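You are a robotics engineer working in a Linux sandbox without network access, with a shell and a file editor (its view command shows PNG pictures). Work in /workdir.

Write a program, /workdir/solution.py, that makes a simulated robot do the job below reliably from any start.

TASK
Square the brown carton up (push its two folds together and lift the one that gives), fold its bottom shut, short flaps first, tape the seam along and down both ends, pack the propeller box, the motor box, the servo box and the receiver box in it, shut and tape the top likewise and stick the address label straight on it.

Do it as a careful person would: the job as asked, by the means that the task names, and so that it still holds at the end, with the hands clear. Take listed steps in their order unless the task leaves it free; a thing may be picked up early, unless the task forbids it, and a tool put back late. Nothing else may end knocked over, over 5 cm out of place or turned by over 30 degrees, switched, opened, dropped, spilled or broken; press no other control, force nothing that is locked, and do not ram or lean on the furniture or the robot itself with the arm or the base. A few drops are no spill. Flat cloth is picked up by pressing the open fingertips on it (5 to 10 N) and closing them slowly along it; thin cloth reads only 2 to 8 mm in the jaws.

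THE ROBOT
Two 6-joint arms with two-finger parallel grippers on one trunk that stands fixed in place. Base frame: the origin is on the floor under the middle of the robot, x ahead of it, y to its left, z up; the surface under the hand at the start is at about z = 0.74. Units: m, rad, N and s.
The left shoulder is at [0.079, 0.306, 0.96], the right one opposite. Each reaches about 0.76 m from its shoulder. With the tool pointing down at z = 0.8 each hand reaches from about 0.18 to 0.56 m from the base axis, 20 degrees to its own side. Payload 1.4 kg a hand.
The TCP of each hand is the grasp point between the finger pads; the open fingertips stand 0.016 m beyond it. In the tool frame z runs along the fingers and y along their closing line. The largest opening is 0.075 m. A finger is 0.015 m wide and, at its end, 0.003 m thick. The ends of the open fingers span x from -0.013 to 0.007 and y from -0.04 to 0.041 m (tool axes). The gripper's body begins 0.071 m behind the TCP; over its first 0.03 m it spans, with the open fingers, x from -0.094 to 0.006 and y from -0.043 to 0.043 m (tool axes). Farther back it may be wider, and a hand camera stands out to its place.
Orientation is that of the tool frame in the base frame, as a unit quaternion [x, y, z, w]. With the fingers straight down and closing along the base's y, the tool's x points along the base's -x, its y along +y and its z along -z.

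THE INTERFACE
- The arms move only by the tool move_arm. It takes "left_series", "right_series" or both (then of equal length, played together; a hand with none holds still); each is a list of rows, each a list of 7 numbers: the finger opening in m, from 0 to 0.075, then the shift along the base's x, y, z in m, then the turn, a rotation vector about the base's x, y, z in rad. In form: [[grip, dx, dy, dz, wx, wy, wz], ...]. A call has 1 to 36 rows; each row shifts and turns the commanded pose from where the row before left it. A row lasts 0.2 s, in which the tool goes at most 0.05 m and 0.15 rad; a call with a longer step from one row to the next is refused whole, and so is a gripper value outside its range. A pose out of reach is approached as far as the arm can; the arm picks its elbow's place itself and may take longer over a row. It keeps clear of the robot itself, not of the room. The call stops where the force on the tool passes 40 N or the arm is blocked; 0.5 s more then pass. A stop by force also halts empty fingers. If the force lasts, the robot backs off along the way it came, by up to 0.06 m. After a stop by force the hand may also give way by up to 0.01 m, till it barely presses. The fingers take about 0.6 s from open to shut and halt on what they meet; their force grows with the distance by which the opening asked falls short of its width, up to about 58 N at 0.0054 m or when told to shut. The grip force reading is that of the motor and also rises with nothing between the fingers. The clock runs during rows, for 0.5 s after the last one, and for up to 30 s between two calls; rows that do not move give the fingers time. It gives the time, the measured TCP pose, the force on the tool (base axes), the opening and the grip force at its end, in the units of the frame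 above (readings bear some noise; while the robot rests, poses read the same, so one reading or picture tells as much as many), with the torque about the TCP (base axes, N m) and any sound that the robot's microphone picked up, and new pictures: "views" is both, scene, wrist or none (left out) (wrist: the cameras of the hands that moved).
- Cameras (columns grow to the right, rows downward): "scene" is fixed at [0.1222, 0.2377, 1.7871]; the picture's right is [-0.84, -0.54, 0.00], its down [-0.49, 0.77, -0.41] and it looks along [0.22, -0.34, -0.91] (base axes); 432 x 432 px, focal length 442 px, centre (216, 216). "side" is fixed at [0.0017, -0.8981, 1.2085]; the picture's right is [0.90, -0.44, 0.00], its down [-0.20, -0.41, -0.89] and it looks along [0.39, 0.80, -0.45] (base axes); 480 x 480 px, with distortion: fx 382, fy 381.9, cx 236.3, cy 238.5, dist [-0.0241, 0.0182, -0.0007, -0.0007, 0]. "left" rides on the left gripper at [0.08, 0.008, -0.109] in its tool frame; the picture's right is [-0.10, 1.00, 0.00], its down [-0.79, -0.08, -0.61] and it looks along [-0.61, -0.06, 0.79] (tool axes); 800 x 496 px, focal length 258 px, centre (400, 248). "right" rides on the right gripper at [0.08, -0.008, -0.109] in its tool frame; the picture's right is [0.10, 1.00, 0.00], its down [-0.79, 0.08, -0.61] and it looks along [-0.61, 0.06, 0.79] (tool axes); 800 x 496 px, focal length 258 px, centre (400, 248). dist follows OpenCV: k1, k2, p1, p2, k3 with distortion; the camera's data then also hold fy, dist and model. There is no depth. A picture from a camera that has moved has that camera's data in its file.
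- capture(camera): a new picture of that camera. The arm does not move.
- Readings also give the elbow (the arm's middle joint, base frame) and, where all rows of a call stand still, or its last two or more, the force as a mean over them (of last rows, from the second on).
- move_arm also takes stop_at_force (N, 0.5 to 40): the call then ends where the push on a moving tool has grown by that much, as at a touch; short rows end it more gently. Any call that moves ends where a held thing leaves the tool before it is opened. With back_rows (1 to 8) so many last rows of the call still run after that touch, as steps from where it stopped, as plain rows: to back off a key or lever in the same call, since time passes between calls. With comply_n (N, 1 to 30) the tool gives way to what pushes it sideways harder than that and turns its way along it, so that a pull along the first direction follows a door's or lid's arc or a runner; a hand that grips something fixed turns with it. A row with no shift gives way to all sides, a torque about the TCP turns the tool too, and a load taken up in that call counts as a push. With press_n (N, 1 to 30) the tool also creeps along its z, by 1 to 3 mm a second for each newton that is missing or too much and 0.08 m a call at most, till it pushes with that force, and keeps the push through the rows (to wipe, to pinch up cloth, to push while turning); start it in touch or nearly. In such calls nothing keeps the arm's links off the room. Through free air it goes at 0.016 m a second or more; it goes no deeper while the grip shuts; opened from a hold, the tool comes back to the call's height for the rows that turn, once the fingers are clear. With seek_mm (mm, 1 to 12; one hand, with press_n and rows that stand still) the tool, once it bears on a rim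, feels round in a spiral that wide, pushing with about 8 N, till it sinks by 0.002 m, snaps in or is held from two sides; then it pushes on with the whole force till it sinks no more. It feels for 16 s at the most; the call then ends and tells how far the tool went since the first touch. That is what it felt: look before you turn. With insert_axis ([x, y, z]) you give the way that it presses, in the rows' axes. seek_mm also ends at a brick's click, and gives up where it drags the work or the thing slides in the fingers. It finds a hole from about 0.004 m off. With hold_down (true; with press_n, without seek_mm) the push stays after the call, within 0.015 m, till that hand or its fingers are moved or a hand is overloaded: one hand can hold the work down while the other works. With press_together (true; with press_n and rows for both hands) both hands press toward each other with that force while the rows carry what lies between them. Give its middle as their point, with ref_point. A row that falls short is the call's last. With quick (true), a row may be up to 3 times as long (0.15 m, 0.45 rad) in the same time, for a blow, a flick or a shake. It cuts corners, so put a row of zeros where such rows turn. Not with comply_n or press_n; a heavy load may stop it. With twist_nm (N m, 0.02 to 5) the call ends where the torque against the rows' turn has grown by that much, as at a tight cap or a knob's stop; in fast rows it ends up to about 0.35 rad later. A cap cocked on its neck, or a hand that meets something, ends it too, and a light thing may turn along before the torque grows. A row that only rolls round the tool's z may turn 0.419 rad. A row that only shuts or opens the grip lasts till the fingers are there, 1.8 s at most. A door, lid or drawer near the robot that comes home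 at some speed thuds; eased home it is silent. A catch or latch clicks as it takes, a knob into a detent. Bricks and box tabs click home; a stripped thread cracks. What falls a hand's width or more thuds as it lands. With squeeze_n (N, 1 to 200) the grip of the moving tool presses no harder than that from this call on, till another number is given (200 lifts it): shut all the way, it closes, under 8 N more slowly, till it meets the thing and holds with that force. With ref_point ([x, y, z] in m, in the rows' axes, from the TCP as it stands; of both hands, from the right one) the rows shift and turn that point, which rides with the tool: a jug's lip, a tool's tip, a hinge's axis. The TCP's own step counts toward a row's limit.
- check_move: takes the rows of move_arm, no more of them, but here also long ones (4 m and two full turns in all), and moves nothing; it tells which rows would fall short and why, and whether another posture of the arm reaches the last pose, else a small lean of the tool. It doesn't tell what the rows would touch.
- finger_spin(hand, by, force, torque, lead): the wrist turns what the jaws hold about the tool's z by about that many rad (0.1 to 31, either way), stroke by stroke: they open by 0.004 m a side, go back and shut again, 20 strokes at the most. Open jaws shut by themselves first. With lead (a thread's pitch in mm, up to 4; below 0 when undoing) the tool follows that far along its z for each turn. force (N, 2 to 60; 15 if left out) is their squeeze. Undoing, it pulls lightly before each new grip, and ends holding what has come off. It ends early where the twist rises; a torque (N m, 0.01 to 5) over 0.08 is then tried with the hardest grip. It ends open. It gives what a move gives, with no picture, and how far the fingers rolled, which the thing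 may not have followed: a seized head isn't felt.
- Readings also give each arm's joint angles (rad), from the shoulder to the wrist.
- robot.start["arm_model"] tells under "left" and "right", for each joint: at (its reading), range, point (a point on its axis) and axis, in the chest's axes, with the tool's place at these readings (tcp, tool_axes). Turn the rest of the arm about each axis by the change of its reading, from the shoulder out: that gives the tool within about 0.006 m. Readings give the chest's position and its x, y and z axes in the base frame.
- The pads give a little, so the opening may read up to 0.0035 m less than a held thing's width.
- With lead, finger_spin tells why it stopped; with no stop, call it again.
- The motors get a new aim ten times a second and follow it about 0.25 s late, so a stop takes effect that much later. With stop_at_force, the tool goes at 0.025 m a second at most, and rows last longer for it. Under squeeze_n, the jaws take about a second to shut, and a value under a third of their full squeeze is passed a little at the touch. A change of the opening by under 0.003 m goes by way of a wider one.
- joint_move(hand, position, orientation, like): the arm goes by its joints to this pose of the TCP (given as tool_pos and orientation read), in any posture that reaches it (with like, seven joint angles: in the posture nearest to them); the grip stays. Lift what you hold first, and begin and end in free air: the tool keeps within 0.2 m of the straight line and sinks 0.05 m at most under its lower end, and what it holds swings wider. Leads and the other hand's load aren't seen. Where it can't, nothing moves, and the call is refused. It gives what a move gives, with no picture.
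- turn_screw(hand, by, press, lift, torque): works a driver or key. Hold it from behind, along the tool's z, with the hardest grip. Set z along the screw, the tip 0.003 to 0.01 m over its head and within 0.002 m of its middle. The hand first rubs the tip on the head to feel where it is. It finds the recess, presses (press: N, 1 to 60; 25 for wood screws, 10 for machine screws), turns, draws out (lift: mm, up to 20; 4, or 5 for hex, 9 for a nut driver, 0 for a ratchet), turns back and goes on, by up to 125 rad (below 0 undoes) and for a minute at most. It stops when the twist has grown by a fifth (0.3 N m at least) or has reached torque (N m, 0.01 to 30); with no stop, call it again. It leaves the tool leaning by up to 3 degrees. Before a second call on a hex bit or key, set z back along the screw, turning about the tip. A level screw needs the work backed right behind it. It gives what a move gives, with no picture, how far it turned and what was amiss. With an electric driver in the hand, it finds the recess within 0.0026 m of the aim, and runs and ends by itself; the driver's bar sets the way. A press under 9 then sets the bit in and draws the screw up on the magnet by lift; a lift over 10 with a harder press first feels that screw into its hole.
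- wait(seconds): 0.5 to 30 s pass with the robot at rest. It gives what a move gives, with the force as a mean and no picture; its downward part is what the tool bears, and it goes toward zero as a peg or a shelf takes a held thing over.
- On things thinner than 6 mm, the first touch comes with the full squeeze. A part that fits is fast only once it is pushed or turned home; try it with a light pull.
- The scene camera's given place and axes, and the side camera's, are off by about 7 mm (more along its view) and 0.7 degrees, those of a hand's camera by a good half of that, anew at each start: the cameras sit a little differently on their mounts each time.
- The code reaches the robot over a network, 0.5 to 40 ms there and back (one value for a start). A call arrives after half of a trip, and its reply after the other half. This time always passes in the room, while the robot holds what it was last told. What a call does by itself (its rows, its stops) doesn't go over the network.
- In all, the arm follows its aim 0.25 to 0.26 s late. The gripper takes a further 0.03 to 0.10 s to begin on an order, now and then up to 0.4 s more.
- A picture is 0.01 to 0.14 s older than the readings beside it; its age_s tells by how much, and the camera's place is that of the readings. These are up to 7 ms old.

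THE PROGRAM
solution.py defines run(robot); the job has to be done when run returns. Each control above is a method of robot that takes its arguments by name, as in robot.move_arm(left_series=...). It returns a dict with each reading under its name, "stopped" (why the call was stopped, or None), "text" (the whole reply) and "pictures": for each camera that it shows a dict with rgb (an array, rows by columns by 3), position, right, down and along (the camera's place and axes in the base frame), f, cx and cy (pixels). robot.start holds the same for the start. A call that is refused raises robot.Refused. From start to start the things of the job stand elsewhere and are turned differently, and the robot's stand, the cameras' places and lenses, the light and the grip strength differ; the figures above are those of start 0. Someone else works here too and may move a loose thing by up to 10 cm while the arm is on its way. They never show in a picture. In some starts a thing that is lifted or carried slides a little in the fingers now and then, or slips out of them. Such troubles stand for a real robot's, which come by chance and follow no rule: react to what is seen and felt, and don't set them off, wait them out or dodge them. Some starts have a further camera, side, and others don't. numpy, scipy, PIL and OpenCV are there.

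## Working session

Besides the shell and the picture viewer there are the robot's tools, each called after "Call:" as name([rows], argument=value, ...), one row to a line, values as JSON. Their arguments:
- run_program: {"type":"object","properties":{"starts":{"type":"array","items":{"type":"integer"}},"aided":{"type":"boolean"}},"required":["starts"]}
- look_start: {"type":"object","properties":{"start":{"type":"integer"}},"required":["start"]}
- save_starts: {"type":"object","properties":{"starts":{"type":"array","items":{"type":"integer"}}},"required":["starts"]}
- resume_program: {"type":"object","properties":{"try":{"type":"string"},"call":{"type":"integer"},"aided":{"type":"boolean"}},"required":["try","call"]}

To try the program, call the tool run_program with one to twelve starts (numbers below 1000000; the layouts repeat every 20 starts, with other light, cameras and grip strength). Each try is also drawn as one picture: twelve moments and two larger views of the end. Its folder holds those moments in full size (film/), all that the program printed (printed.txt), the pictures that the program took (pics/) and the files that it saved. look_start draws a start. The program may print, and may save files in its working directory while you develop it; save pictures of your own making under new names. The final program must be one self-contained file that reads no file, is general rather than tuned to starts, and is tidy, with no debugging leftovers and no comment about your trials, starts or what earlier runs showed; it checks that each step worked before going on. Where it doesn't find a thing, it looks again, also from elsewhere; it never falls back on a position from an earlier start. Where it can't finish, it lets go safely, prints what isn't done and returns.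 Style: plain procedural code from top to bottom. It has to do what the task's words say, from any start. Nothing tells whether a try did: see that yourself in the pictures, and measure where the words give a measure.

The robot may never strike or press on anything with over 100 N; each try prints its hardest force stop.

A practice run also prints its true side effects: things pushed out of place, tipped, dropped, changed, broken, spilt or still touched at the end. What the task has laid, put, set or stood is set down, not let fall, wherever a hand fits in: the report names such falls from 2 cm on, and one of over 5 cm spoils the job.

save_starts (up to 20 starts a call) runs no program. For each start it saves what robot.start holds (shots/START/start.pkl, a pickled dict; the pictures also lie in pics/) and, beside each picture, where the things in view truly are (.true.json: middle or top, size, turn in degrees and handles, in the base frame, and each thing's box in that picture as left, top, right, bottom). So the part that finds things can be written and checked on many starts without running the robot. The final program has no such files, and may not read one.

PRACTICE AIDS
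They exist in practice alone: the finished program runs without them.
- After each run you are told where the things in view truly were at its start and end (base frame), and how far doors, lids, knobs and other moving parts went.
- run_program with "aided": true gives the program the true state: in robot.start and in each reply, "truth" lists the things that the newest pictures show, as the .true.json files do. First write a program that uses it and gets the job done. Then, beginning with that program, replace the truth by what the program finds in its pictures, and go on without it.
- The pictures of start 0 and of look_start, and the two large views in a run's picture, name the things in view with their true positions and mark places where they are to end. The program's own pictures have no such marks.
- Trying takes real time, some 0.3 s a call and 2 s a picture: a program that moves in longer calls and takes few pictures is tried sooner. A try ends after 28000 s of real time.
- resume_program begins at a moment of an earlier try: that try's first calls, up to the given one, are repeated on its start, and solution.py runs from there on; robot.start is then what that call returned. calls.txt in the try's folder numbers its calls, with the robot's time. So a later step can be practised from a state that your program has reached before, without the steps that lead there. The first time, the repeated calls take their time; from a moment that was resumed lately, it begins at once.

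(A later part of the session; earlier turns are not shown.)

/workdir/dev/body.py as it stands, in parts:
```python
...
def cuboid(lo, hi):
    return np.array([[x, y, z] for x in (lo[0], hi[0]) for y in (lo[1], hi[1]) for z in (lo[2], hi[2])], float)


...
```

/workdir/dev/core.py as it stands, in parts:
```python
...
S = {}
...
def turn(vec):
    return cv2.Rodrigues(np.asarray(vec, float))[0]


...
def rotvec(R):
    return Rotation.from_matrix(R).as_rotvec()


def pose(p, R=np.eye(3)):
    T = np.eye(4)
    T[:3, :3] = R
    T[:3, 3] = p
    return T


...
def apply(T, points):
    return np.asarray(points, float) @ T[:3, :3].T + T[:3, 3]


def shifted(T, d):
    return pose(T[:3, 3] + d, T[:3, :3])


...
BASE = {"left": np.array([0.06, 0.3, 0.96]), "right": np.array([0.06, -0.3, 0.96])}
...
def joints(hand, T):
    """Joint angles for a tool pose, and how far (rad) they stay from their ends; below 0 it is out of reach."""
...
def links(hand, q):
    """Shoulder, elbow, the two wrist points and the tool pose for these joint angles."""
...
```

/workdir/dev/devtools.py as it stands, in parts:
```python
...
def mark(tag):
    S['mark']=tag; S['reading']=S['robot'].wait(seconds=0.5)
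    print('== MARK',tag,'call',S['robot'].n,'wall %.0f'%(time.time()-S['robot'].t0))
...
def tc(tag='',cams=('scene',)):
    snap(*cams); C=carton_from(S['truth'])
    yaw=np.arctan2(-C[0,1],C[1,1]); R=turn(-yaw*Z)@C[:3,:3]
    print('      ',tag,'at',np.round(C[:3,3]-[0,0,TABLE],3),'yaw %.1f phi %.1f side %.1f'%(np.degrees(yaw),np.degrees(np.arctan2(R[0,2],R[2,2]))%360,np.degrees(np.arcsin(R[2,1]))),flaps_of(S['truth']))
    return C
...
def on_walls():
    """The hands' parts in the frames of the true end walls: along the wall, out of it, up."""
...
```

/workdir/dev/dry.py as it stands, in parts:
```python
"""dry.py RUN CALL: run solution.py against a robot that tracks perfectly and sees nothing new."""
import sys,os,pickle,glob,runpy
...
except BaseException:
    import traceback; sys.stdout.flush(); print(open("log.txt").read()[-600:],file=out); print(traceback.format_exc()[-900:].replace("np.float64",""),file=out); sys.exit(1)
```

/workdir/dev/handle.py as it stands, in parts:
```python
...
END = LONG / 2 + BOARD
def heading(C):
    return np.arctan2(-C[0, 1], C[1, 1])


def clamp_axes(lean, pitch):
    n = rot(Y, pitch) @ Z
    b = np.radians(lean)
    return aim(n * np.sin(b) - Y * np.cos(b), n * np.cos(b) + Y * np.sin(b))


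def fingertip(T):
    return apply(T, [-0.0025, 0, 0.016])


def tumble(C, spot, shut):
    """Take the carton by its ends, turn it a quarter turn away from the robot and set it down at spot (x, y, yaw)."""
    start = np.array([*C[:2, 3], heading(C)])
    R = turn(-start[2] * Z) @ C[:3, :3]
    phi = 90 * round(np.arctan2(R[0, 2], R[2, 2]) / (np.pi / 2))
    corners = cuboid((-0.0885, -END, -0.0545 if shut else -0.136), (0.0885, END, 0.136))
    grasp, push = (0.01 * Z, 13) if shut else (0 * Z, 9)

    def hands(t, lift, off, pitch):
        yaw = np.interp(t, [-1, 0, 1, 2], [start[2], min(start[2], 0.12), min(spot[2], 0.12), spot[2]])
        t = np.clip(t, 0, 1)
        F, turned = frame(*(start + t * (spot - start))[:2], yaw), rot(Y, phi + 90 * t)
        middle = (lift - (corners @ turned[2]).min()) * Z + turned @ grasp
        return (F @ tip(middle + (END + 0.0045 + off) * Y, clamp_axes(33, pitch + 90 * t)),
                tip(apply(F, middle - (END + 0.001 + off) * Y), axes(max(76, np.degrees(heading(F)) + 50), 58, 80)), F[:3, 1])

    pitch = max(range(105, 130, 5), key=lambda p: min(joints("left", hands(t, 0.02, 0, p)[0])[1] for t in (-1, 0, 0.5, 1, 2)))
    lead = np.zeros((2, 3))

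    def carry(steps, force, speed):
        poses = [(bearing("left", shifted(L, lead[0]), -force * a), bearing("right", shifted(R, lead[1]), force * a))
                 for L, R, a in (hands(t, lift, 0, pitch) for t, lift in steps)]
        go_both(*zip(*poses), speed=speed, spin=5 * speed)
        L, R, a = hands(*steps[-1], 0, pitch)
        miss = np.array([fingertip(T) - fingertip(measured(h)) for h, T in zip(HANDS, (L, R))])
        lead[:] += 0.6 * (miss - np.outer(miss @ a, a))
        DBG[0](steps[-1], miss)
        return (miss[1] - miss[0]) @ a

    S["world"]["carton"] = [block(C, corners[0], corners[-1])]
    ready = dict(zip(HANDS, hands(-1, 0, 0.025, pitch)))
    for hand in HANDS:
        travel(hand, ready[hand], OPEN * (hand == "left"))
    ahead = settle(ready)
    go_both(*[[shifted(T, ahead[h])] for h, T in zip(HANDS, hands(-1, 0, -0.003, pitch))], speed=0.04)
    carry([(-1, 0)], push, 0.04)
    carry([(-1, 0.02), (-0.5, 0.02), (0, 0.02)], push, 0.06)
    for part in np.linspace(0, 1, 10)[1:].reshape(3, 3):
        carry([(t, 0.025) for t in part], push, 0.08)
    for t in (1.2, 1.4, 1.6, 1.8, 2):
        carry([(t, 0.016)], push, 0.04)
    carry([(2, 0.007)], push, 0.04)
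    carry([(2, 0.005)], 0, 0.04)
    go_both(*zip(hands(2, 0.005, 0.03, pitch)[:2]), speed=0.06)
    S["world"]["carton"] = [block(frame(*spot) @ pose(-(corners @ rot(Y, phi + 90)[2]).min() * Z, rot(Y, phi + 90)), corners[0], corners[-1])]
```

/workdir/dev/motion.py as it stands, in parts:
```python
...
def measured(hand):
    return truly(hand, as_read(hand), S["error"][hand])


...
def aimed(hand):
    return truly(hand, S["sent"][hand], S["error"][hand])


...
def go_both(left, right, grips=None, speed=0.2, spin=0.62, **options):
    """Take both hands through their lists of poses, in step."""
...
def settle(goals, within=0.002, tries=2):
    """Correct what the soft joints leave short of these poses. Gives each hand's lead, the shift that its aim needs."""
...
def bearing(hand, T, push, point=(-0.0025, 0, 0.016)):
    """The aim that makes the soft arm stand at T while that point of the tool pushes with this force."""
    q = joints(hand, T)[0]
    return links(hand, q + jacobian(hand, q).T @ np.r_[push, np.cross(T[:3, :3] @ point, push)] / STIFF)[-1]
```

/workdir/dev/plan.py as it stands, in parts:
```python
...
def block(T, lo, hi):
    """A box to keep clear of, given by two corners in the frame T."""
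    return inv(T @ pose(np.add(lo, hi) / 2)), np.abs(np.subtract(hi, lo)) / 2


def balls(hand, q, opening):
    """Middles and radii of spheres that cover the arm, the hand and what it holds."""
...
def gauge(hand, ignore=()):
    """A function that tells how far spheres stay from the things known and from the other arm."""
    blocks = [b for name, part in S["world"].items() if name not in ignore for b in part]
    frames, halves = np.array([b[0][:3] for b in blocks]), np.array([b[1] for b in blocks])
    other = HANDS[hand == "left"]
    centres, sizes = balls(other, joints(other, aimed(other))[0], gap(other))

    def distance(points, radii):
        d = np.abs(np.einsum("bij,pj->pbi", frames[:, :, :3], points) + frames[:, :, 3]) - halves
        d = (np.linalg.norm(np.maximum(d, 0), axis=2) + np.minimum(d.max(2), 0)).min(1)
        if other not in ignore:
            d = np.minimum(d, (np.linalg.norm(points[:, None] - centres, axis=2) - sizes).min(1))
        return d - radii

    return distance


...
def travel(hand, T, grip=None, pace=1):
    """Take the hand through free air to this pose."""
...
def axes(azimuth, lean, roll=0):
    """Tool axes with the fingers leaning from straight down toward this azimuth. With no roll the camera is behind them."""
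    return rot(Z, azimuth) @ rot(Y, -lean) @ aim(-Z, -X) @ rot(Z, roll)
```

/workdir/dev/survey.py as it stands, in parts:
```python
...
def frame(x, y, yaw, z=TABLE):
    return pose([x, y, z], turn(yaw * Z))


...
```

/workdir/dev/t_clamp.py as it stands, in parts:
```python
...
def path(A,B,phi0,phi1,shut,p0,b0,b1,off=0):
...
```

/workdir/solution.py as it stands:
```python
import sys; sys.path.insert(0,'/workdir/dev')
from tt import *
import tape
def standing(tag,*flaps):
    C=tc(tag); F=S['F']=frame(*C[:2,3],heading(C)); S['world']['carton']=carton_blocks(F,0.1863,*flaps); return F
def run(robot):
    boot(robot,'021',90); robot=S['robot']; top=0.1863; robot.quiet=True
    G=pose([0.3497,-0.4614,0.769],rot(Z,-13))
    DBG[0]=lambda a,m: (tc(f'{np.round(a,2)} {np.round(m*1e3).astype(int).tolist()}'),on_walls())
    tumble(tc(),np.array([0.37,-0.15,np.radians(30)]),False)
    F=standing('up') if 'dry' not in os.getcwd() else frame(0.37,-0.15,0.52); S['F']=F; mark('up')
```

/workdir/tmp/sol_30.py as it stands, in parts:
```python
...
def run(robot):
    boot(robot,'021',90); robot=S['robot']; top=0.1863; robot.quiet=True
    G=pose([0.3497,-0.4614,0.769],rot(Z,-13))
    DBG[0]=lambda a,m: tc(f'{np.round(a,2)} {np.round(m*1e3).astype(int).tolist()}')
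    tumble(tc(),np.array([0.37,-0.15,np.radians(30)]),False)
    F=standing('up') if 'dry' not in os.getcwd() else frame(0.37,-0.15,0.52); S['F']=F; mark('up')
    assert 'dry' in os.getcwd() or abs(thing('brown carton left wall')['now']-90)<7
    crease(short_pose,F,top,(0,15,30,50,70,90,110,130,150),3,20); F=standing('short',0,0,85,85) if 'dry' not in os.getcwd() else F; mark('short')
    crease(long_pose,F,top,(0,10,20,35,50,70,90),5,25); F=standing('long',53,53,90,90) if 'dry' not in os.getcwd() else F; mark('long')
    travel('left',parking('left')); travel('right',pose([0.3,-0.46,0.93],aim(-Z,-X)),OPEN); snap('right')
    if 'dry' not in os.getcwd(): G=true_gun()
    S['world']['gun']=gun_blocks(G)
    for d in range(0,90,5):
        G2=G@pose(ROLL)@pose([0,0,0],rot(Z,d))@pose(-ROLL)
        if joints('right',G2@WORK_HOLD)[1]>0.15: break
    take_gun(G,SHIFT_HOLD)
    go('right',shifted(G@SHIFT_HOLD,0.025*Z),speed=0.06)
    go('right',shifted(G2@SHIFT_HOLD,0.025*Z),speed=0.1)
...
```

Call:
resume_program(try="021_start2", call=90, aided=true)

```text
start 2: the program ran to its end; ended at 156 s after 32 calls; force stops 0; side effects: none; picture: runs/046_start2/film.png
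truly, at the start (base frame, m): brown carton middle [0.401, -0.038, 0.742], turned -103.0 degrees; propeller box middle [0.577, -0.165, 0.757], turned -105.0 degrees; brown carton inside top [0.357, -0.029, 0.828], turned -103.0 degrees; motor box middle [0.305, 0.18, 0.76], turned 82.0 degrees; servo box middle [0.456, 0.267, 0.758], turned -66.0 degrees; receiver box middle [0.465, 0.155, 0.753], turned 115.0 degrees; address label middle [0.581, 0.193, 0.815], turned -103.0 degrees; brown carton back bottom flap middle [0.272, -0.184, 0.752], turned to 0.0 degrees (shut 90.0, open 0.0); brown carton back wall middle [0.364, -0.204, 0.752], turned to 178.0 degrees (shut 90.0, open 0.0); brown carton front bottom flap middle [0.309, -0.018, 0.742], turned to 0.0 degrees (shut 90.0, open 0.0); brown carton right bottom flap middle [0.268, -0.219, 0.745], turned to -0.0 degrees (shut 90.0, open 0.0); brown carton left bottom flap middle [0.321, 0.016, 0.749], turned to 0.0 degrees (shut 90.0, open 0.0); brown carton right wall middle [0.356, -0.239, 0.745], turned to 2.0 degrees (shut 90.0, open 0.0); brown carton left wall middle [0.409, -0.004, 0.749], turned to 2.0 degrees (shut 90.0, open 0.0); brown carton back top flap middle [0.455, -0.225, 0.752], turned to 0.0 degrees (shut 90.0, open 0.0); brown carton front top flap middle [0.493, -0.059, 0.742], turned to 0.0 degrees (shut 90.0, open 0.0)
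truly, at the end (base frame, m): brown carton middle [0.31, -0.168, 0.876], turned -43.0 degrees; propeller box middle [0.583, -0.167, 0.757], turned -101.0 degrees; brown carton inside top [0.369, -0.105, 0.921], turned -43.0 degrees; motor box middle [0.305, 0.18, 0.76], turned 82.0 degrees; servo box middle [0.456, 0.267, 0.758], turned -66.0 degrees; receiver box middle [0.465, 0.155, 0.753], turned 115.0 degrees; address label middle [0.581, 0.193, 0.815], turned -103.0 degrees; brown carton left wall middle [0.303, -0.056, 0.876], turned to 61.5 degrees (shut 90.0, open 0.0); brown carton right wall middle [0.48, -0.223, 0.876], turned to 61.5 degrees (shut 90.0, open 0.0); brown carton left bottom flap middle [0.303, -0.056, 0.966], turned to -0.0 degrees (shut 90.0, open 0.0); brown carton right bottom flap middle [0.48, -0.223, 0.966], turned to -0.0 degrees (shut 90.0, open 0.0); brown carton left top flap middle [0.303, -0.056, 0.787], turned to -0.0 degrees (shut 90.0, open 0.0); brown carton right top flap middle [0.48, -0.223, 0.787], turned to -0.0 degrees (shut 90.0, open 0.0); brown carton back wall middle [0.473, -0.111, 0.876], turned to 118.5 degrees (shut 90.0, open 0.0); brown carton front bottom flap middle [0.31, -0.168, 0.97], turned to 0.6 degrees (shut 90.0, open 0.0); brown carton front top flap middle [0.31, -0.169, 0.783], turned to -0.2 degrees (shut 90.0, open 0.0)
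truly, parts that move: brown carton back bottom flap turns from 90 (shut) to 0 (open) degrees: 0 at the start, 0 to 0 on the way, 0 at the end; brown carton back wall turns from 90 (shut) to 0 (open) degrees: 178 at the start, 88.9 to 178 on the way, 118.5 at the end; brown carton front bottom flap turns from 90 (shut) to 0 (open) degrees: 0 at the start, 0 to 0.6 on the way, 0.6 at the end; brown carton right bottom flap turns from 90 (shut) to 0 (open) degrees: -0 at the start, -0 to -0 on the way, -0 at the end; brown carton left bottom flap turns from 90 (shut) to 0 (open) degrees: 0 at the start, 0 to 0 on the way, -0 at the end; brown carton right wall turns from 90 (shut) to 0 (open) degrees: 2 at the start, 2 to 91.1 on the way, 61.5 at the end; brown carton left wall turns from 90 (shut) to 0 (open) degrees: 2 at the start, 2 to 91.1 on the way, 61.5 at the end; brown carton back top flap turns from 90 (shut) to 0 (open) degrees: 0 at the start, 0 to 0 on the way, 0 at the end
```

```bash
cd /workdir; dev/L
```

```text
resumed; off by [array([0. , 0.4, 0.1]), array([-0.1,  0.1,  0. ])]
        at [ 0.384 -0.153  0.089] yaw -13.4 phi 90.0 side 0.4 
       [-1  0] [[0, 5, -5], [0, 1, 0]] at [ 0.386 -0.153  0.089] yaw -14.1 phi 89.9 side 0.1 
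             l tips [[-26, 1, 24], [35, 1, -18]] body [ 21  12 132] aerr [2.3 0.  4.2] r tips [[-1, 5, 0]] body [ 89  42 -68] aerr [-5.  -0.3  1.1]
       [0.   0.02] [[1, 4, 3], [2, 0, 3]] at [ 0.384 -0.153  0.102] yaw -14.3 phi 90.8 side -1.0 
             l tips [[-24, 0, 23], [38, 0, -19]] body [91 11 85] aerr [2.5 0.5 4. ] r tips [[1, 5, 0]] body [ 90  42 -67] aerr [-4.8 -0.2  1.3]
       [0.33 0.02] [[-1, 6, -3], [2, 1, 2]] at [ 0.378 -0.153  0.166] yaw -6.9 phi 119.5 side -0.8 
             l tips [[-21, 1, 23], [41, 1, -19]] body [93 14 85] aerr [3.1 0.4 2.5] r tips [[0, 3, 0]] body [68 46 43] aerr [-5.2 -1.5  1.5]
       [0.67 0.02] [[-4, 7, -3], [2, 3, 0]] at [ 0.371 -0.153  0.183] yaw -0.1 phi 148.1 side 0.2 BW=92
             l tips [[-21, 1, 23], [41, 1, -19]] body [ 26  16 131] aerr [3.  0.3 1.7] r tips [[3, 4, 3]] body [38 45 76] aerr [-5.6 -3.2  1.7]
       [1.   0.02] [[0, 4, 4], [3, 1, -3]] at [ 0.361 -0.149  0.156] yaw 7.1 phi 179.0 side -0.6 BW=92 LW=88 RW=88
             l tips [[-21, 1, 23], [41, 2, -19]] body [ 26  14 131] aerr [2.6 1.7 0.8] r tips [[4, 5, 7]] body [-7 47 87] aerr [-5.3 -2.8  1.7]
       [1.2  0.02] [[2, 4, -1], [3, 1, 0]] at [ 0.36  -0.149  0.147] yaw 11.5 phi 180.6 side 1.4 BW=96 LW=84 RW=84
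             l tips [[-21, 1, 24], [41, 1, -18]] body [ 25  21 131] aerr [ 0.9  3.8 -0.5] r tips [[4, 5, 8]] body [-10  44  89] aerr [-5.3 -3.2  1.9]
       [1.4  0.02] [[2, 4, -1], [1, 0, 1]] at [ 0.36  -0.15   0.147] yaw 16.6 phi 180.5 side 1.3 BW=97 LW=83 RW=83
             l tips [[-20, 0, 24], [42, 1, -18]] body [ 26  20 131] aerr [ 0.9  4.2 -1.3] r tips [[4, 6, 7]] body [-13  44  88] aerr [-5.4 -3.6  1.6]
       [1.6  0.02] [[-2, 5, -2], [-1, 1, 1]] at [ 0.363 -0.15   0.148] yaw 20.9 phi 180.4 side 1.5 BW=97 LW=83 RW=83
             l tips [[-20, 0, 24], [42, 0, -18]] body [ 26  20 132] aerr [ 1.   4.2 -1.8] r tips [[3, 6, 8]] body [-31  41  65] aerr [-5.6 -4.3  1.5]
       [1.8  0.02] [[-8, 7, -5], [5, -4, -3]] at [ 0.388 -0.135  0.145] yaw 33.8 phi 178.7 side 4.4 BW=112 LW=68 RW=68
             l tips [[-21, 0, 24], [41, 2, -18]] body [ 23  32 129] aerr [ 0.5  2.9 -1.7] r tips [[-53, 8, 20]] body [-86  42  79] aerr [-4.2 -2.8  1.3]
       [2.   0.02] [[-10, 10, -6], [5, -7, -6]] at [ 0.391 -0.14   0.145] yaw 38.5 phi 179.2 side 4.1 BW=117 LW=63 RW=63
             l tips [[-20, -1, 24], [43, 4, -17]] body [ 20  35 130] aerr [ 0.4  2.1 -2. ] r tips [[-56, 7, 21]] body [-87  44  79] aerr [-2.8 -1.3  0.1]
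       [2.   0.01] [[-8, 11, -6], [7, -9, -7]] at [ 0.391 -0.141  0.141] yaw 38.8 phi 179.0 side 2.4 BW=121 LW=59 RW=59
             l tips [[-19, -1, 24], [43, 8, -17]] body [ 21  33 131] aerr [ 0.2  2.2 -1.7] r tips [[-59, 7, 15]] body [-87  47  72] aerr [-1.9 -0.4  0.3]
       [2. 0.] [[2, 4, 11], [-8, 0, 6]] at [ 0.388 -0.134  0.136] yaw 40.4 phi 180.1 side -0.0 BW=118 LW=62 RW=62
             l tips [[-25, 7, 16], [36, 17, -27]] body [ 20  29 123] aerr [-1.4 -1.  -0.1] r tips [[-49, 20, -1]] body [-84  58  55] aerr [-0.3  0.9 -0.1]
       up at [ 0.388 -0.134  0.136] yaw 40.4 phi 180.1 side -0.0 BW=118 LW=62 RW=62
== MARK up call 122 wall 51
```

```bash
cd /workdir; cat > tmp/a.py <<'EOF'
import sys; sys.path.insert(0,'/workdir/dev')
from flaps import *
np.set_printoptions(precision=2,suppress=True,linewidth=200)
def pinch(hand,F,top,lean,slant,off=0):
    s=1 if hand=='left' else -1
    R=rot(X,-s*lean)
    return F@pose([0,s*(LONG+BOARD)/2,top]+R@((0.062+off)*Z),R@axes(0,slant))
for hand in HANDS:
  for lean in (0,10,20,30):
    print(hand,lean,{sl:round(min(joints(hand,pinch(hand,frame(x,y,np.radians(a)),top,lean,sl,off))[1] for x in (0.34,0.42) for y in (-0.12,-0.2) for a in (0,35) for top in (0.1863,0.1045) for off in (0,0.06)),2) for sl in (-10,0,10,20,30,40,50)})
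EOF
python3 tmp/a.py | sed 's/np.float64//g'
```

```text
left 0 {-10: (-2.36), 0: (-1.96), 10: (-1.53), 20: (-1.12), 30: (-1.12), 40: (-1.13), 50: (-1.15)}
left 10 {-10: (-1.71), 0: (-1.28), 10: (-0.84), 20: (-0.4), 30: (-0.33), 40: (-0.47), 50: (-0.66)}
left 20 {-10: (-1.09), 0: (-0.63), 10: (-0.18), 20: (0.24), 30: (0.14), 40: (-0.01), 50: (-0.22)}
left 30 {-10: (-0.52), 0: (-0.03), 10: (0.36), 20: (0.26), 30: (0.13), 40: (-0.04), 50: (-0.27)}
right 0 {-10: (-1.27), 0: (-0.83), 10: (-0.36), 20: (0.02), 30: (0.31), 40: (0.52), 50: (0.35)}
right 10 {-10: (-1.59), 0: (-1.17), 10: (-0.73), 20: (-0.3), 30: (0.04), 40: (0.36), 50: (0.33)}
right 20 {-10: (-1.94), 0: (-1.6), 10: (-1.21), 20: (-0.78), 30: (-0.31), 40: (0.1), 50: (0.3)}
right 30 {-10: (-2.38), 0: (-2.06), 10: (-1.68), 20: (-1.26), 30: (-0.78), 40: (-0.26), 50: (0.23)}
```

```bash
cd /workdir; python3 - <<'EOF'
s=open('dev/handle.py').read()
i=s.index('def tumble')
s=s[:i]+'''def tumble(C, spot, shut):
    """Take the carton by its ends, turn it a quarter turn away from the robot and set it down at spot (x, y, yaw)."""
    start = np.array([*C[:2, 3], heading(C)])
    R = turn(-start[2] * Z) @ C[:3, :3]
    phi = 90 * round(np.arctan2(R[0, 2], R[2, 2]) / (np.pi / 2))
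    corners = cuboid((-0.0885, -END, -0.0545 if shut else -0.136), (0.0885, END, 0.136))
    grasp, push = (0.01 * Z, 14) if shut else (0 * Z, 12)
    lead, twist = np.zeros((2, 3)), np.zeros(3)

    def hands(t, lift, off=0):
        """From t = -1 to 0 the carton swings to its new yaw, from 0 to 1 it tips over."""
        F = frame(*(start + max(t, 0) * (spot - start))[:2], np.interp(t, [-1, 0, 1], [start[2], min(start[2], spot[2]), spot[2]]))
        turned = rot(Y, phi + 90 * max(t, 0))
        middle = (lift - (corners @ turned[2]).min()) * Z + turned @ grasp
        return (F @ tip(middle + (END + 0.0045 + off) * Y, clamp_axes(33, 122 + 90 * max(t, 0))),
                tip(apply(F, middle - (END + 0.003 + off) * Y), axes(max(76, np.degrees(heading(F)) + 55), 58, 80)), F[:3, 1])

    def carry(steps, force, speed):
        poses = [(bearing("left", pose(L[:3, 3] + lead[0], turn(twist) @ L[:3, :3]), -force * a), bearing("right", shifted(R, lead[1]), force * a))
                 for L, R, a in (hands(*step) for step in steps)]
        go_both(*zip(*poses), speed=speed, spin=5 * speed)
        L, R, a = hands(*steps[-1])
        miss = np.array([fingertip(T) - fingertip(measured(h)) for h, T in zip(HANDS, (L, R))])
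        lead[:] += 0.6 * (miss - np.outer(miss @ a, a))
        twist[:] += 0.6 * rotvec(L[:3, :3] @ measured("left")[:3, :3].T)
        DBG[0](steps[-1], miss)
        return (miss[1] - miss[0]) @ a

    S["world"]["carton"] = [block(C, corners[0], corners[-1])]
    ready = dict(zip(HANDS, hands(-1, 0, 0.025)))
    for hand in HANDS:
        travel(hand, ready[hand], OPEN * (hand == "left"))
    ahead = settle(ready)
    go_both(*[[shifted(T, ahead[h])] for h, T in zip(HANDS, hands(-1, 0, -0.003))], speed=0.04)
    carry([(-1, 0)], push, 0.04)
    carry([(-1, 0.02), (-0.5, 0.02), (0, 0.02)], push, 0.06)
    for part in np.linspace(0, 1, 10)[1:].reshape(3, 3):
        carry([(t, 0.025) for t in part], push, 0.08)
    carry([(1, 0.016)], push, 0.04)
    carry([(1, 0.007)], push, 0.04)
    carry([(1, 0.005)], 0, 0.04)
    go_both(*zip(hands(1, 0.005, 0.03)[:2]), speed=0.06)
    S["world"]["carton"] = [block(frame(*spot) @ pose(-(corners @ rot(Y, phi + 90)[2]).min() * Z, rot(Y, phi + 90)), corners[0], corners[-1])]


def pinch_pose(hand, F, top, off=0, bent=1):
    """The jaws round the upright short flap on this hand's side."""
    side, lean, slant = (1, 22, 18) if hand == "left" else (-1, 0, 38)
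    return F @ pose([0, side * (LONG + BOARD) / 2, top + off] + rot(X, -lean * bent) @ (0.066 * Z), rot(X, -lean) @ axes(0, slant))


def set_square(F, top, spot):
    """Take the standing carton by its short flaps and set it down square at spot (x, y, yaw)."""
    start = np.array([*F[:2, 3], heading(F)])
    above = {h: pinch_pose(h, F, top, 0.06, 0.3) for h in HANDS}
    for hand in HANDS:
        travel(hand, above[hand], OPEN)
    lead = settle(above)

    def hands(*steps, **options):
        go_both(*[[shifted(pinch_pose(h, frame(*(start + t * (spot - start))), top, off, bent), lead[h]) for t, off, bent in steps] for h in HANDS], **options)

    hands((0, 0, 0.3), speed=0.1)
    go("right", aimed("right"), grip=0, squeeze_n=200)
    hands((0, 0, 1), grips={"left": 0.02}, speed=0.04)
    go("left", aimed("left"), grip=0, squeeze_n=200)
    DBG[0]((0,), np.array([gap(h) for h in HANDS]))
    hands(*[(t, 0.012, 1) for t in np.linspace(0, 1, 5)], speed=0.06, spin=0.3)
    lead = settle({h: pinch_pose(h, frame(*spot), top, 0.012) for h in HANDS})
    hands((1, -0.001, 1), speed=0.04)
    DBG[0]((1,), np.array([gap(h) for h in HANDS]))
    go("left", aimed("left"), grip=0.02)
    hands((1, -0.001, 0), speed=0.04)
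    hands((1, -0.001, 0), grips={h: 0.06 for h in HANDS})
    hands((1, 0.06, 0), speed=0.1)
'''
open('dev/handle.py','w').write(s)
s=open('tmp/sol_30.py').read()
s=s.replace("DBG[0]=lambda a,m: tc(f'{np.round(a,2)} {np.round(m*1e3).astype(int).tolist()}')","DBG[0]=lambda a,m: (tc(f'{np.round(a,2)} {np.round(m*1e3).astype(int).tolist()}'),len(a)>1 and on_walls())")
s=s.replace("    tumble(tc(),np.array([0.37,-0.15,np.radians(30)]),False)\n","""    tumble(tc(),np.array([0.38,-0.15,np.radians(3)]),False)
    F=standing('up') if 'dry' not in os.getcwd() else frame(0.38,-0.15,0.05); mark('up0')
    set_square(F,top,np.array([0.37,-0.15,np.radians(30)]))
""")
open('solution.py','w').write(s)
EOF
python3 dev/dry.py 021 90 | tail -4
```

```text
  File "/workdir/dev/plan.py", line 90, in travel
    raise Trouble(f"the {hand} hand finds no free way")
motion.Trouble: the left hand finds no free way
```

Call:
resume_program(try="021_start2", call=90, aided=true)

```text
start 2: the program crashed; ended at 266 s after 63 calls; force stops 0; side effects: none; picture: runs/047_start2/film.png
truly, at the start (base frame, m): brown carton middle [0.401, -0.038, 0.742], turned -103.0 degrees; propeller box middle [0.577, -0.165, 0.757], turned -105.0 degrees; brown carton inside top [0.357, -0.029, 0.828], turned -103.0 degrees; motor box middle [0.305, 0.18, 0.76], turned 82.0 degrees; servo box middle [0.456, 0.267, 0.758], turned -66.0 degrees; receiver box middle [0.465, 0.155, 0.753], turned 115.0 degrees; address label middle [0.581, 0.193, 0.815], turned -103.0 degrees; brown carton back bottom flap middle [0.272, -0.184, 0.752], turned to 0.0 degrees (shut 90.0, open 0.0); brown carton back wall middle [0.364, -0.204, 0.752], turned to 178.0 degrees (shut 90.0, open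 0.0); brown carton front bottom flap middle [0.309, -0.018, 0.742], turned to 0.0 degrees (shut 90.0, open 0.0); brown carton right bottom flap middle [0.268, -0.219, 0.745], turned to -0.0 degrees (shut 90.0, open 0.0); brown carton left bottom flap middle [0.321, 0.016, 0.749], turned to 0.0 degrees (shut 90.0, open 0.0); brown carton right wall middle [0.356, -0.239, 0.745], turned to 2.0 degrees (shut 90.0, open 0.0); brown carton left wall middle [0.409, -0.004, 0.749], turned to 2.0 degrees (shut 90.0, open 0.0); brown carton back top flap middle [0.455, -0.225, 0.752], turned to 0.0 degrees (shut 90.0, open 0.0); brown carton front top flap middle [0.493, -0.059, 0.742], turned to 0.0 degrees (shut 90.0, open 0.0)
truly, at the end (base frame, m): brown carton middle [0.295, -0.192, 0.876], turned -58.0 degrees; propeller box middle [0.577, -0.165, 0.757], turned -105.0 degrees; brown carton inside top [0.368, -0.146, 0.921], turned -58.0 degrees; motor box middle [0.305, 0.18, 0.76], turned 82.0 degrees; servo box middle [0.456, 0.267, 0.758], turned -66.0 degrees; receiver box middle [0.465, 0.155, 0.753], turned 115.0 degrees; address label middle [0.581, 0.193, 0.815], turned -103.0 degrees; brown carton front bottom flap middle [0.324, -0.174, 0.953], turned to 53.4 degrees (shut 90.0, open 0.0); brown carton left bottom flap middle [0.327, -0.083, 0.921], turned to 92.4 degrees (shut 90.0, open 0.0); brown carton left wall middle [0.306, -0.045, 0.876], turned to 87.7 degrees (shut 90.0, open 0.0); brown carton front top flap middle [0.294, -0.192, 0.783], turned to -0.3 degrees (shut 90.0, open 0.0); brown carton left top flap middle [0.306, -0.045, 0.787], turned to -0.0 degrees (shut 90.0, open 0.0); brown carton back bottom flap middle [0.416, -0.124,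 0.953], turned to 53.4 degrees (shut 90.0, open 0.0); brown carton right bottom flap middle [0.413, -0.215, 0.923], turned to 90.0 degrees (shut 90.0, open 0.0); brown carton back wall middle [0.446, -0.106, 0.876], turned to 92.3 degrees (shut 90.0, open 0.0); brown carton right wall middle [0.434, -0.252, 0.876], turned to 87.7 degrees (shut 90.0, open 0.0)
truly, parts that move: brown carton back bottom flap turns from 90 (shut) to 0 (open) degrees: 0 at the start, -1.5 to 90.3 on the way, 53.4 at the end; brown carton back wall turns from 90 (shut) to 0 (open) degrees: 178 at the start, 88.2 to 178 on the way, 92.3 at the end; brown carton front bottom flap turns from 90 (shut) to 0 (open) degrees: 0 at the start, -1.5 to 90.3 on the way, 53.4 at the end; brown carton right bottom flap turns from 90 (shut) to 0 (open) degrees: -0 at the start, -0.1 to 147.7 on the way, 90 at the end; brown carton left bottom flap turns from 90 (shut) to 0 (open) degrees: 0 at the start, -22.3 to 151.7 on the way, 92.4 at the end; brown carton right wall turns from 90 (shut) to 0 (open) degrees: 2 at the start, 2 to 91.8 on the way, 87.7 at the end; brown carton left wall turns from 90 (shut) to 0 (open) degrees: 2 at the start, 2 to 91.8 on the way, 87.7 at the end; brown carton back top flap turns from 90 (shut) to 0 (open) degrees: 0 at the start, 0 to 3.1 on the way, 2.2 at the end
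Traceback (most recent call last):
  File "solution.py", line 17, in run
    travel('left',parking('left')); travel('right',pose([0.3,-0.46,0.93],aim(-Z,-X)),OPEN); snap('right')
                                    ~~~~~~^^^^^^^^^^^^^^^^^^^^^^^^^^^^^^^^^^^^^^^^^^^^^^^^
  File "/workdir/dev/plan.py", line 93, in travel
    raise Trouble(f"the {hand} hand was stopped on its way")
motion.Trouble: the right hand was stopped on its way
```

```bash
cd /workdir; dev/V 7 270 all
```

```text
resumed; off by [array([0. , 0.4, 0.1]), array([-0.1,  0.1,  0. ])]
        at [ 0.384 -0.153  0.089] yaw -13.4 phi 90.0 side 0.4 
       [-1  0] [[2, 7, -6], [0, 0, 0]] at [ 0.385 -0.155  0.089] yaw -13.7 phi 90.1 side 0.2 
             l tips [[-26, 0, 22], [37, -1, -16]] body [84 13 91] aerr [ 2.7 -0.1  5.5] r tips [[0, 4, 1]] body [ 89  42 -67] aerr [-6.2 -0.6  1.5]
       [0.   0.02] [[5, 8, 2], [1, 1, 3]] at [ 0.382 -0.155  0.102] yaw -13.2 phi 91.8 side -1.0 BW=92 LW=88 RW=88
             l tips [[-24, -1, 21], [40, -1, -17]] body [86 14 90] aerr [3.  0.9 4.4] r tips [[1, 3, 1]] body [ 92  41 -64] aerr [-6.1 -0.5  1.5]
       [0.33 0.02] [[-6, 10, -5], [3, 1, 2]] at [ 0.383 -0.156  0.166] yaw -9.3 phi 118.5 side -1.4 BW=88 LW=92 RW=92
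             l tips [[-22, 1, 22], [42, 0, -17]] body [89  7 91] aerr [ 4.1 -0.7  4. ] r tips [[0, 3, 0]] body [67 49 40] aerr [-6.8 -2.2  1.9]
       [0.67 0.02] [[-4, 9, -1], [2, 2, 0]] at [ 0.378 -0.154  0.183] yaw -2.1 phi 149.4 side -0.7 
             l tips [[-21, 1, 21], [43, 1, -17]] body [90 11 90] aerr [ 4.1 -0.2  2.5] r tips [[3, 3, 2]] body [37 47 75] aerr [-6.9 -3.2  2.2]
       [1.   0.02] [[-2, 7, 4], [5, 1, -1]] at [ 0.371 -0.152  0.156] yaw 3.1 phi 180.3 side -0.2 
             l tips [[-21, 0, 21], [43, 0, -17]] body [89 11 90] aerr [3.6 0.5 1.3] r tips [[4, 4, 7]] body [-7 46 87] aerr [-6.8 -3.4  2. ]
       [1.   0.02] [[0, 7, 0], [1, 1, -1]] at [ 0.372 -0.152  0.148] yaw 3.9 phi 181.9 side 1.0 
             l tips [[-21, 0, 22], [42, 0, -17]] body [ 19  13 132] aerr [3.8 1.8 1.8] r tips [[4, 4, 7]] body [-9 45 87] aerr [-6.8 -3.4  2.1]
       [1.   0.01] [[2, 6, 0], [2, 0, -2]] at [ 0.37  -0.151  0.14 ] yaw 4.2 phi 181.8 side 0.6 
             l tips [[-22, 0, 21], [41, 0, -18]] body [90 11 88] aerr [4.  2.8 1.8] r tips [[4, 4, 6]] body [-8 45 87] aerr [-6.6 -2.6  2.1]
       [1. 0.] [[2, 3, 2], [-4, 5, 2]] at [ 0.372 -0.15   0.136] yaw 4.3 phi 180.0 side -0.0 BW=92 LW=88 RW=88
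             l tips [[-22, 3, 24], [41, 3, -17]] body [ 23  13 133] aerr [-1.3 -0.2 -0.1] r tips [[8, 10, 3]] body [-3 51 83] aerr [-1.4  0.3  0.3]
       up at [ 0.372 -0.151  0.136] yaw 4.4 phi 179.9 side 0.1 BW=92 LW=88 RW=88
== MARK up0 call 114 wall 36
       [0] [2, 2] at [ 0.371 -0.151  0.137] yaw 5.0 phi 180.0 side 0.1 LB=-21 RB=2
       [1] [2, 2] at [ 0.367 -0.143  0.138] yaw 30.4 phi 180.0 side 0.8 LB=-21
       up at [ 0.371 -0.151  0.136] yaw 30.4 phi 180.0 side -0.0 BW=92 LB=-6 LW=88 RW=88
== MARK up call 134 wall 79
       short at [ 0.375 -0.15   0.136] yaw 28.3 phi 180.0 side -0.0 BB=-2 BW=92 FB=-2 LB=92 LW=88 RB=90 RW=88
== MARK short call 142 wall 127
       long at [ 0.37  -0.149  0.136] yaw 31.0 phi 180.0 side -0.0 BB=53 BT=2 BW=92 FB=53 LB=92 LW=88 RB=90 RW=88
== MARK long call 151 wall 171
#153 t=265.7 R e=[-138  323   33] a=62.0 F=[0 0 2] g=0.075  {'right hand out of reach, approached as far as the arm can': "row 8 (row 8: the arm would meet the robot's body; short by 0.013 m and 0.087 rad)"}
(1890, 810)
```

View /workdir/tmp/m.png

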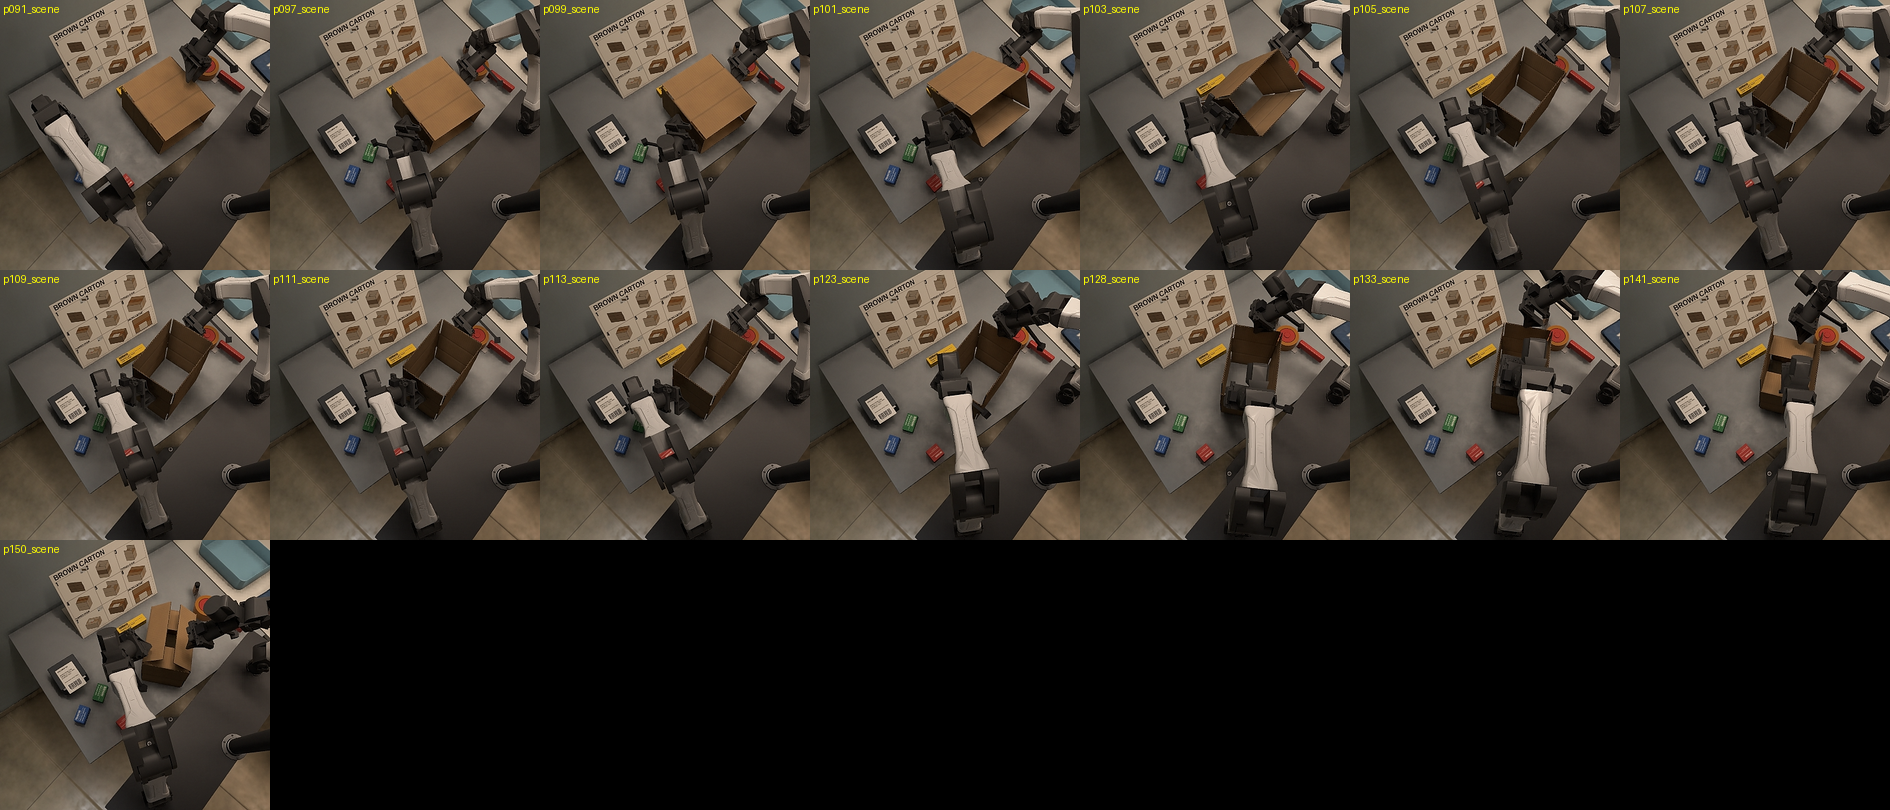

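```bash
cd /workdir; cat > tmp/a.py <<'EOF'
import sys,pickle,glob
sys.path.insert(0,'/workdir/dev')
from devtools import *
from plan import *
with open('runs/047_start2/log.pkl','rb') as f:
    while True:
        try: n,name,kw,e,s=pickle.load(f)
        except EOFError: break
        if n==152: S.update(s); S['reading']=e
        if n==153: break
T=S['sent']['right']
for row in kw['right_series'][:12]:
    T=pose(T[:3,3]+row[1:4],turn(row[4:])@T[:3,:3]); q=joints('right',T)[0]
    P,r=balls('right',q,0.075); sh,el,f,se,_=links('right',q)
    seg=np.linspace(sh,el,10); base=np.linspace(BASE['right']-0.1*Z,BASE['right'],5)
    d=lambda seg:(np.linalg.norm(P[:-11,None]-seg,axis=2).min(1)-r[:-11])
    print(T[:3,3].round(3),q.round(2),'upper',d(seg).min().round(3),d(seg).argmin(),'base',d(base).min().round(3),'world',gauge('right',('carton',))(P,r).min().round(3))
print(e['text'][:1500])
EOF
python3 tmp/a.py
```

```text
[ 0.274 -0.128  1.004] [ 0.53 -0.5   2.25  0.65  0.31 -0.26] upper 0.104 33 base 0.122 world 0.133
[ 0.265 -0.124  1.014] [ 0.5  -0.53  2.24  0.68  0.41 -0.28] upper 0.104 33 base 0.121 world 0.132
[ 0.246 -0.125  0.999] [ 0.49 -0.51  2.26  0.74  0.48 -0.26] upper 0.088 33 base 0.105 world 0.133
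[ 0.226 -0.126  0.987] [ 0.48 -0.5   2.29  0.79  0.56 -0.25] upper 0.074 33 base 0.091 world 0.129
[ 0.205 -0.127  0.979] [ 0.47 -0.49  2.31  0.84  0.63 -0.23] upper 0.06 33 base 0.077 world 0.117
[ 0.185 -0.128  0.973] [ 0.45 -0.48  2.34  0.9   0.7  -0.22] upper 0.047 33 base 0.065 world 0.095
[ 0.165 -0.129  0.97 ] [ 0.44 -0.47  2.36  0.95  0.77 -0.2 ] upper 0.035 33 base 0.056 world 0.078
[ 0.147 -0.129  0.97 ] [ 0.43 -0.46  2.39  1.    0.84 -0.18] upper 0.028 33 base 0.051 world 0.069
[ 0.129 -0.13   0.973] [ 0.42 -0.45  2.42  1.06  0.92 -0.17] upper 0.02 33 base 0.05 world 0.068
[ 0.163 -0.143  0.968] [ 0.33 -0.38  2.35  1.07  0.82 -0.21] upper 0.029 33 base 0.059 world 0.069
[ 0.194 -0.162  0.962] [ 0.23 -0.31  2.29  1.08  0.73 -0.24] upper 0.04 33 base 0.071 world 0.081
[ 0.224 -0.186  0.957] [ 0.14 -0.25  2.22  1.09  0.64 -0.28] upper 0.053 33 base 0.084 world 0.099
t: 265.7
left_tool_pos: [0.2741, 0.4159, 0.9781]
left_orientation: [0.009, 0.996, -0.004, 0.094]
left_force: [1.8, 1.8, 0.2]
left_moment: [-0.03, -0.02, -0.01]
left_finger_gap: 0.0001
left_grip_force: 42.5
left_joint angles: [-0.476, -0.113, 0.0, 1.923, 1.169, 1.477, -0.487]
left_elbow: [0.0502, 0.2934, 1.2214]
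right_tool_pos: [0.1607, -0.1339, 0.9653]
right_orientation: [-0.343, 0.856, 0.377, 0.086]
right_force: [-0.4, 0.3, 1.7]
right_moment: [0.01, -0.04, 0.03]
right_finger_gap: 0.075
right_grip_force: 0.0
right_joint angles: [0.442, -0.485, 0.0, 2.386, 0.962, 0.817, -0.208]
right_elbow: [-0.0306, -0.3468, 1.1932]
right hand out of reach, approached as far as the arm can: row 8 (row 8: the arm would meet the robot's body; short by 0.013 m and 0.087 rad)
right joints allow a turn about the tool's z of: [2.618, -2.094]
chest position: [0.0001, -0.0001, 0.96]
chest axes: [[1.0, 0.0, 0.0], [0.0, 1.0, 0.0], [0.0, 0.0, 1.0]]
stops so far: 1, the hardest at 42 N
```

```bash
cd /workdir; python3 - <<'EOF'
s=open('dev/plan.py').read()
s=s.replace('''        return d - radii
''','''        upper = np.vstack([points[-3:], BASE[hand], BASE[hand] - 0.06 * Z])
        d[:-10] = np.minimum(d[:-10], np.linalg.norm(points[:-10, None] - upper, axis=2).min(1) - 0.05)
        return d - radii
''').replace('''how far spheres stay from the things known and from the other arm''','''how far the arm's spheres stay from the things known, the other arm and its own upper arm''')
open('dev/plan.py','w').write(s)
s=open('solution.py').read()
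a=s.index("    DBG[0]="); b=s.index("    travel('left',parking")
s=s[:a]+"    F=standing('long',53,53,90,90)\n"+s[b:]
s=s.replace("'021',90","'047',151")
open('solution.py','w').write(s)
EOF
python3 dev/dry.py 047 151 | tail -4
```

```text
dry run ok, t = 366.3
```

Call:
resume_program(try="047_start2", call=151, aided=true)

```text
start 2: the program crashed; ended at 380 s after 60 calls; force stops 0; side effects: parcel gun is still touched; picture: runs/048_start2/film.png
truly, at the start (base frame, m): brown carton middle [0.401, -0.038, 0.742], turned -103.0 degrees; propeller box middle [0.577, -0.165, 0.757], turned -105.0 degrees; brown carton inside top [0.357, -0.029, 0.828], turned -103.0 degrees; motor box middle [0.305, 0.18, 0.76], turned 82.0 degrees; servo box middle [0.456, 0.267, 0.758], turned -66.0 degrees; receiver box middle [0.465, 0.155, 0.753], turned 115.0 degrees; address label middle [0.581, 0.193, 0.815], turned -103.0 degrees; brown carton back bottom flap middle [0.272, -0.184, 0.752], turned to 0.0 degrees (shut 90.0, open 0.0); brown carton back wall middle [0.364, -0.204, 0.752], turned to 178.0 degrees (shut 90.0, open 0.0); brown carton front bottom flap middle [0.309, -0.018, 0.742], turned to 0.0 degrees (shut 90.0, open 0.0); brown carton right bottom flap middle [0.268, -0.219, 0.745], turned to -0.0 degrees (shut 90.0, open 0.0); brown carton left bottom flap middle [0.321, 0.016, 0.749], turned to 0.0 degrees (shut 90.0, open 0.0); brown carton right wall middle [0.356, -0.239, 0.745], turned to 2.0 degrees (shut 90.0, open 0.0); brown carton left wall middle [0.409, -0.004, 0.749], turned to 2.0 degrees (shut 90.0, open 0.0); brown carton back top flap middle [0.455, -0.225, 0.752], turned to 0.0 degrees (shut 90.0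, open 0.0); brown carton front top flap middle [0.493, -0.059, 0.742], turned to 0.0 degrees (shut 90.0, open 0.0)
truly, at the end (base frame, m): brown carton middle [0.222, 0.126, 0.876], turned -67.0 degrees; propeller box middle [0.577, -0.165, 0.757], turned -105.0 degrees; brown carton inside top [0.302, 0.159, 0.921], turned -67.0 degrees; motor box middle [0.351, 0.327, 0.76], turned 53.0 degrees; servo box middle [0.456, 0.267, 0.758], turned -66.0 degrees; receiver box middle [0.465, 0.155, 0.753], turned 115.0 degrees; address label middle [0.581, 0.193, 0.815], turned -103.0 degrees; red tape gun middle [0.331, -0.463, 0.853], turned 23.0 degrees; brown carton left wall middle [0.253, 0.275, 0.876], turned to 92.1 degrees (shut 90.0, open 0.0); brown carton left bottom flap middle [0.271, 0.236, 0.923], turned to 90.3 degrees (shut 90.0, open 0.0); brown carton left top flap middle [0.253, 0.275, 0.787], turned to 0.4 degrees (shut 90.0, open 0.0); brown carton back bottom flap middle [0.339, 0.182, 0.927], turned to 90.0 degrees (shut 90.0, open 0.0); brown carton back wall middle [0.379, 0.199, 0.876], turned to 87.9 degrees (shut 90.0, open 0.0); brown carton front bottom flap middle [0.261, 0.143, 0.927], turned to 90.3 degrees (shut 90.0, open 0.0); brown carton back top flap middle [0.379, 0.199, 0.783], turned to 0.6 degrees (shut 90.0, open 0.0); brown carton right bottom flap middle [0.329, 0.089, 0.922], turned to 91.9 degrees (shut 90.0, open 0.0)
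truly, parts that move: brown carton back bottom flap turns from 90 (shut) to 0 (open) degrees: 0 at the start, -1.5 to 90.3 on the way, 90 at the end; brown carton back wall turns from 90 (shut) to 0 (open) degrees: 178 at the start, 87.9 to 178 on the way, 87.9 at the end; brown carton front bottom flap turns from 90 (shut) to 0 (open) degrees: 0 at the start, -1.5 to 90.3 on the way, 90.3 at the end; brown carton right bottom flap turns from 90 (shut) to 0 (open) degrees: -0 at the start, -0 to 151.7 on the way, 91.9 at the end; brown carton left bottom flap turns from 90 (shut) to 0 (open) degrees: 0 at the start, -22.1 to 148.7 on the way, 90.3 at the end; brown carton right wall turns from 90 (shut) to 0 (open) degrees: 2 at the start, 2 to 92.1 on the way, 92 at the end; brown carton left wall turns from 90 (shut) to 0 (open) degrees: 2 at the start, 2 to 92.1 on the way, 92.1 at the end; brown carton back top flap turns from 90 (shut) to 0 (open) degrees: 0 at the start, -0.6 to 1.5 on the way, 0.6 at the end
Traceback (most recent call last):
  File "solution.py", line 30, in run
    spy(apply(F,[0,END,top-0.03]),F[:3,:3]@[0.1,0.22,0.1]); show('spy',('left','side','scene'))
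    ~~~^^^^^^^^^^^^^^^^^^^^^^^^^^^^^^^^^^^^^^^^^^^^^^^^^^^
  File "/workdir/dev/tt.py", line 20, in spy
    print('spy',best[0]); travel('left',best[1],0.075)
                          ~~~~~~^^^^^^^^^^^^^^^^^^^^^^
  File "/workdir/dev/plan.py", line 92, in travel
    raise Trouble(f"the {hand} hand finds no free way")
motion.Trouble: the left hand finds no free way
```

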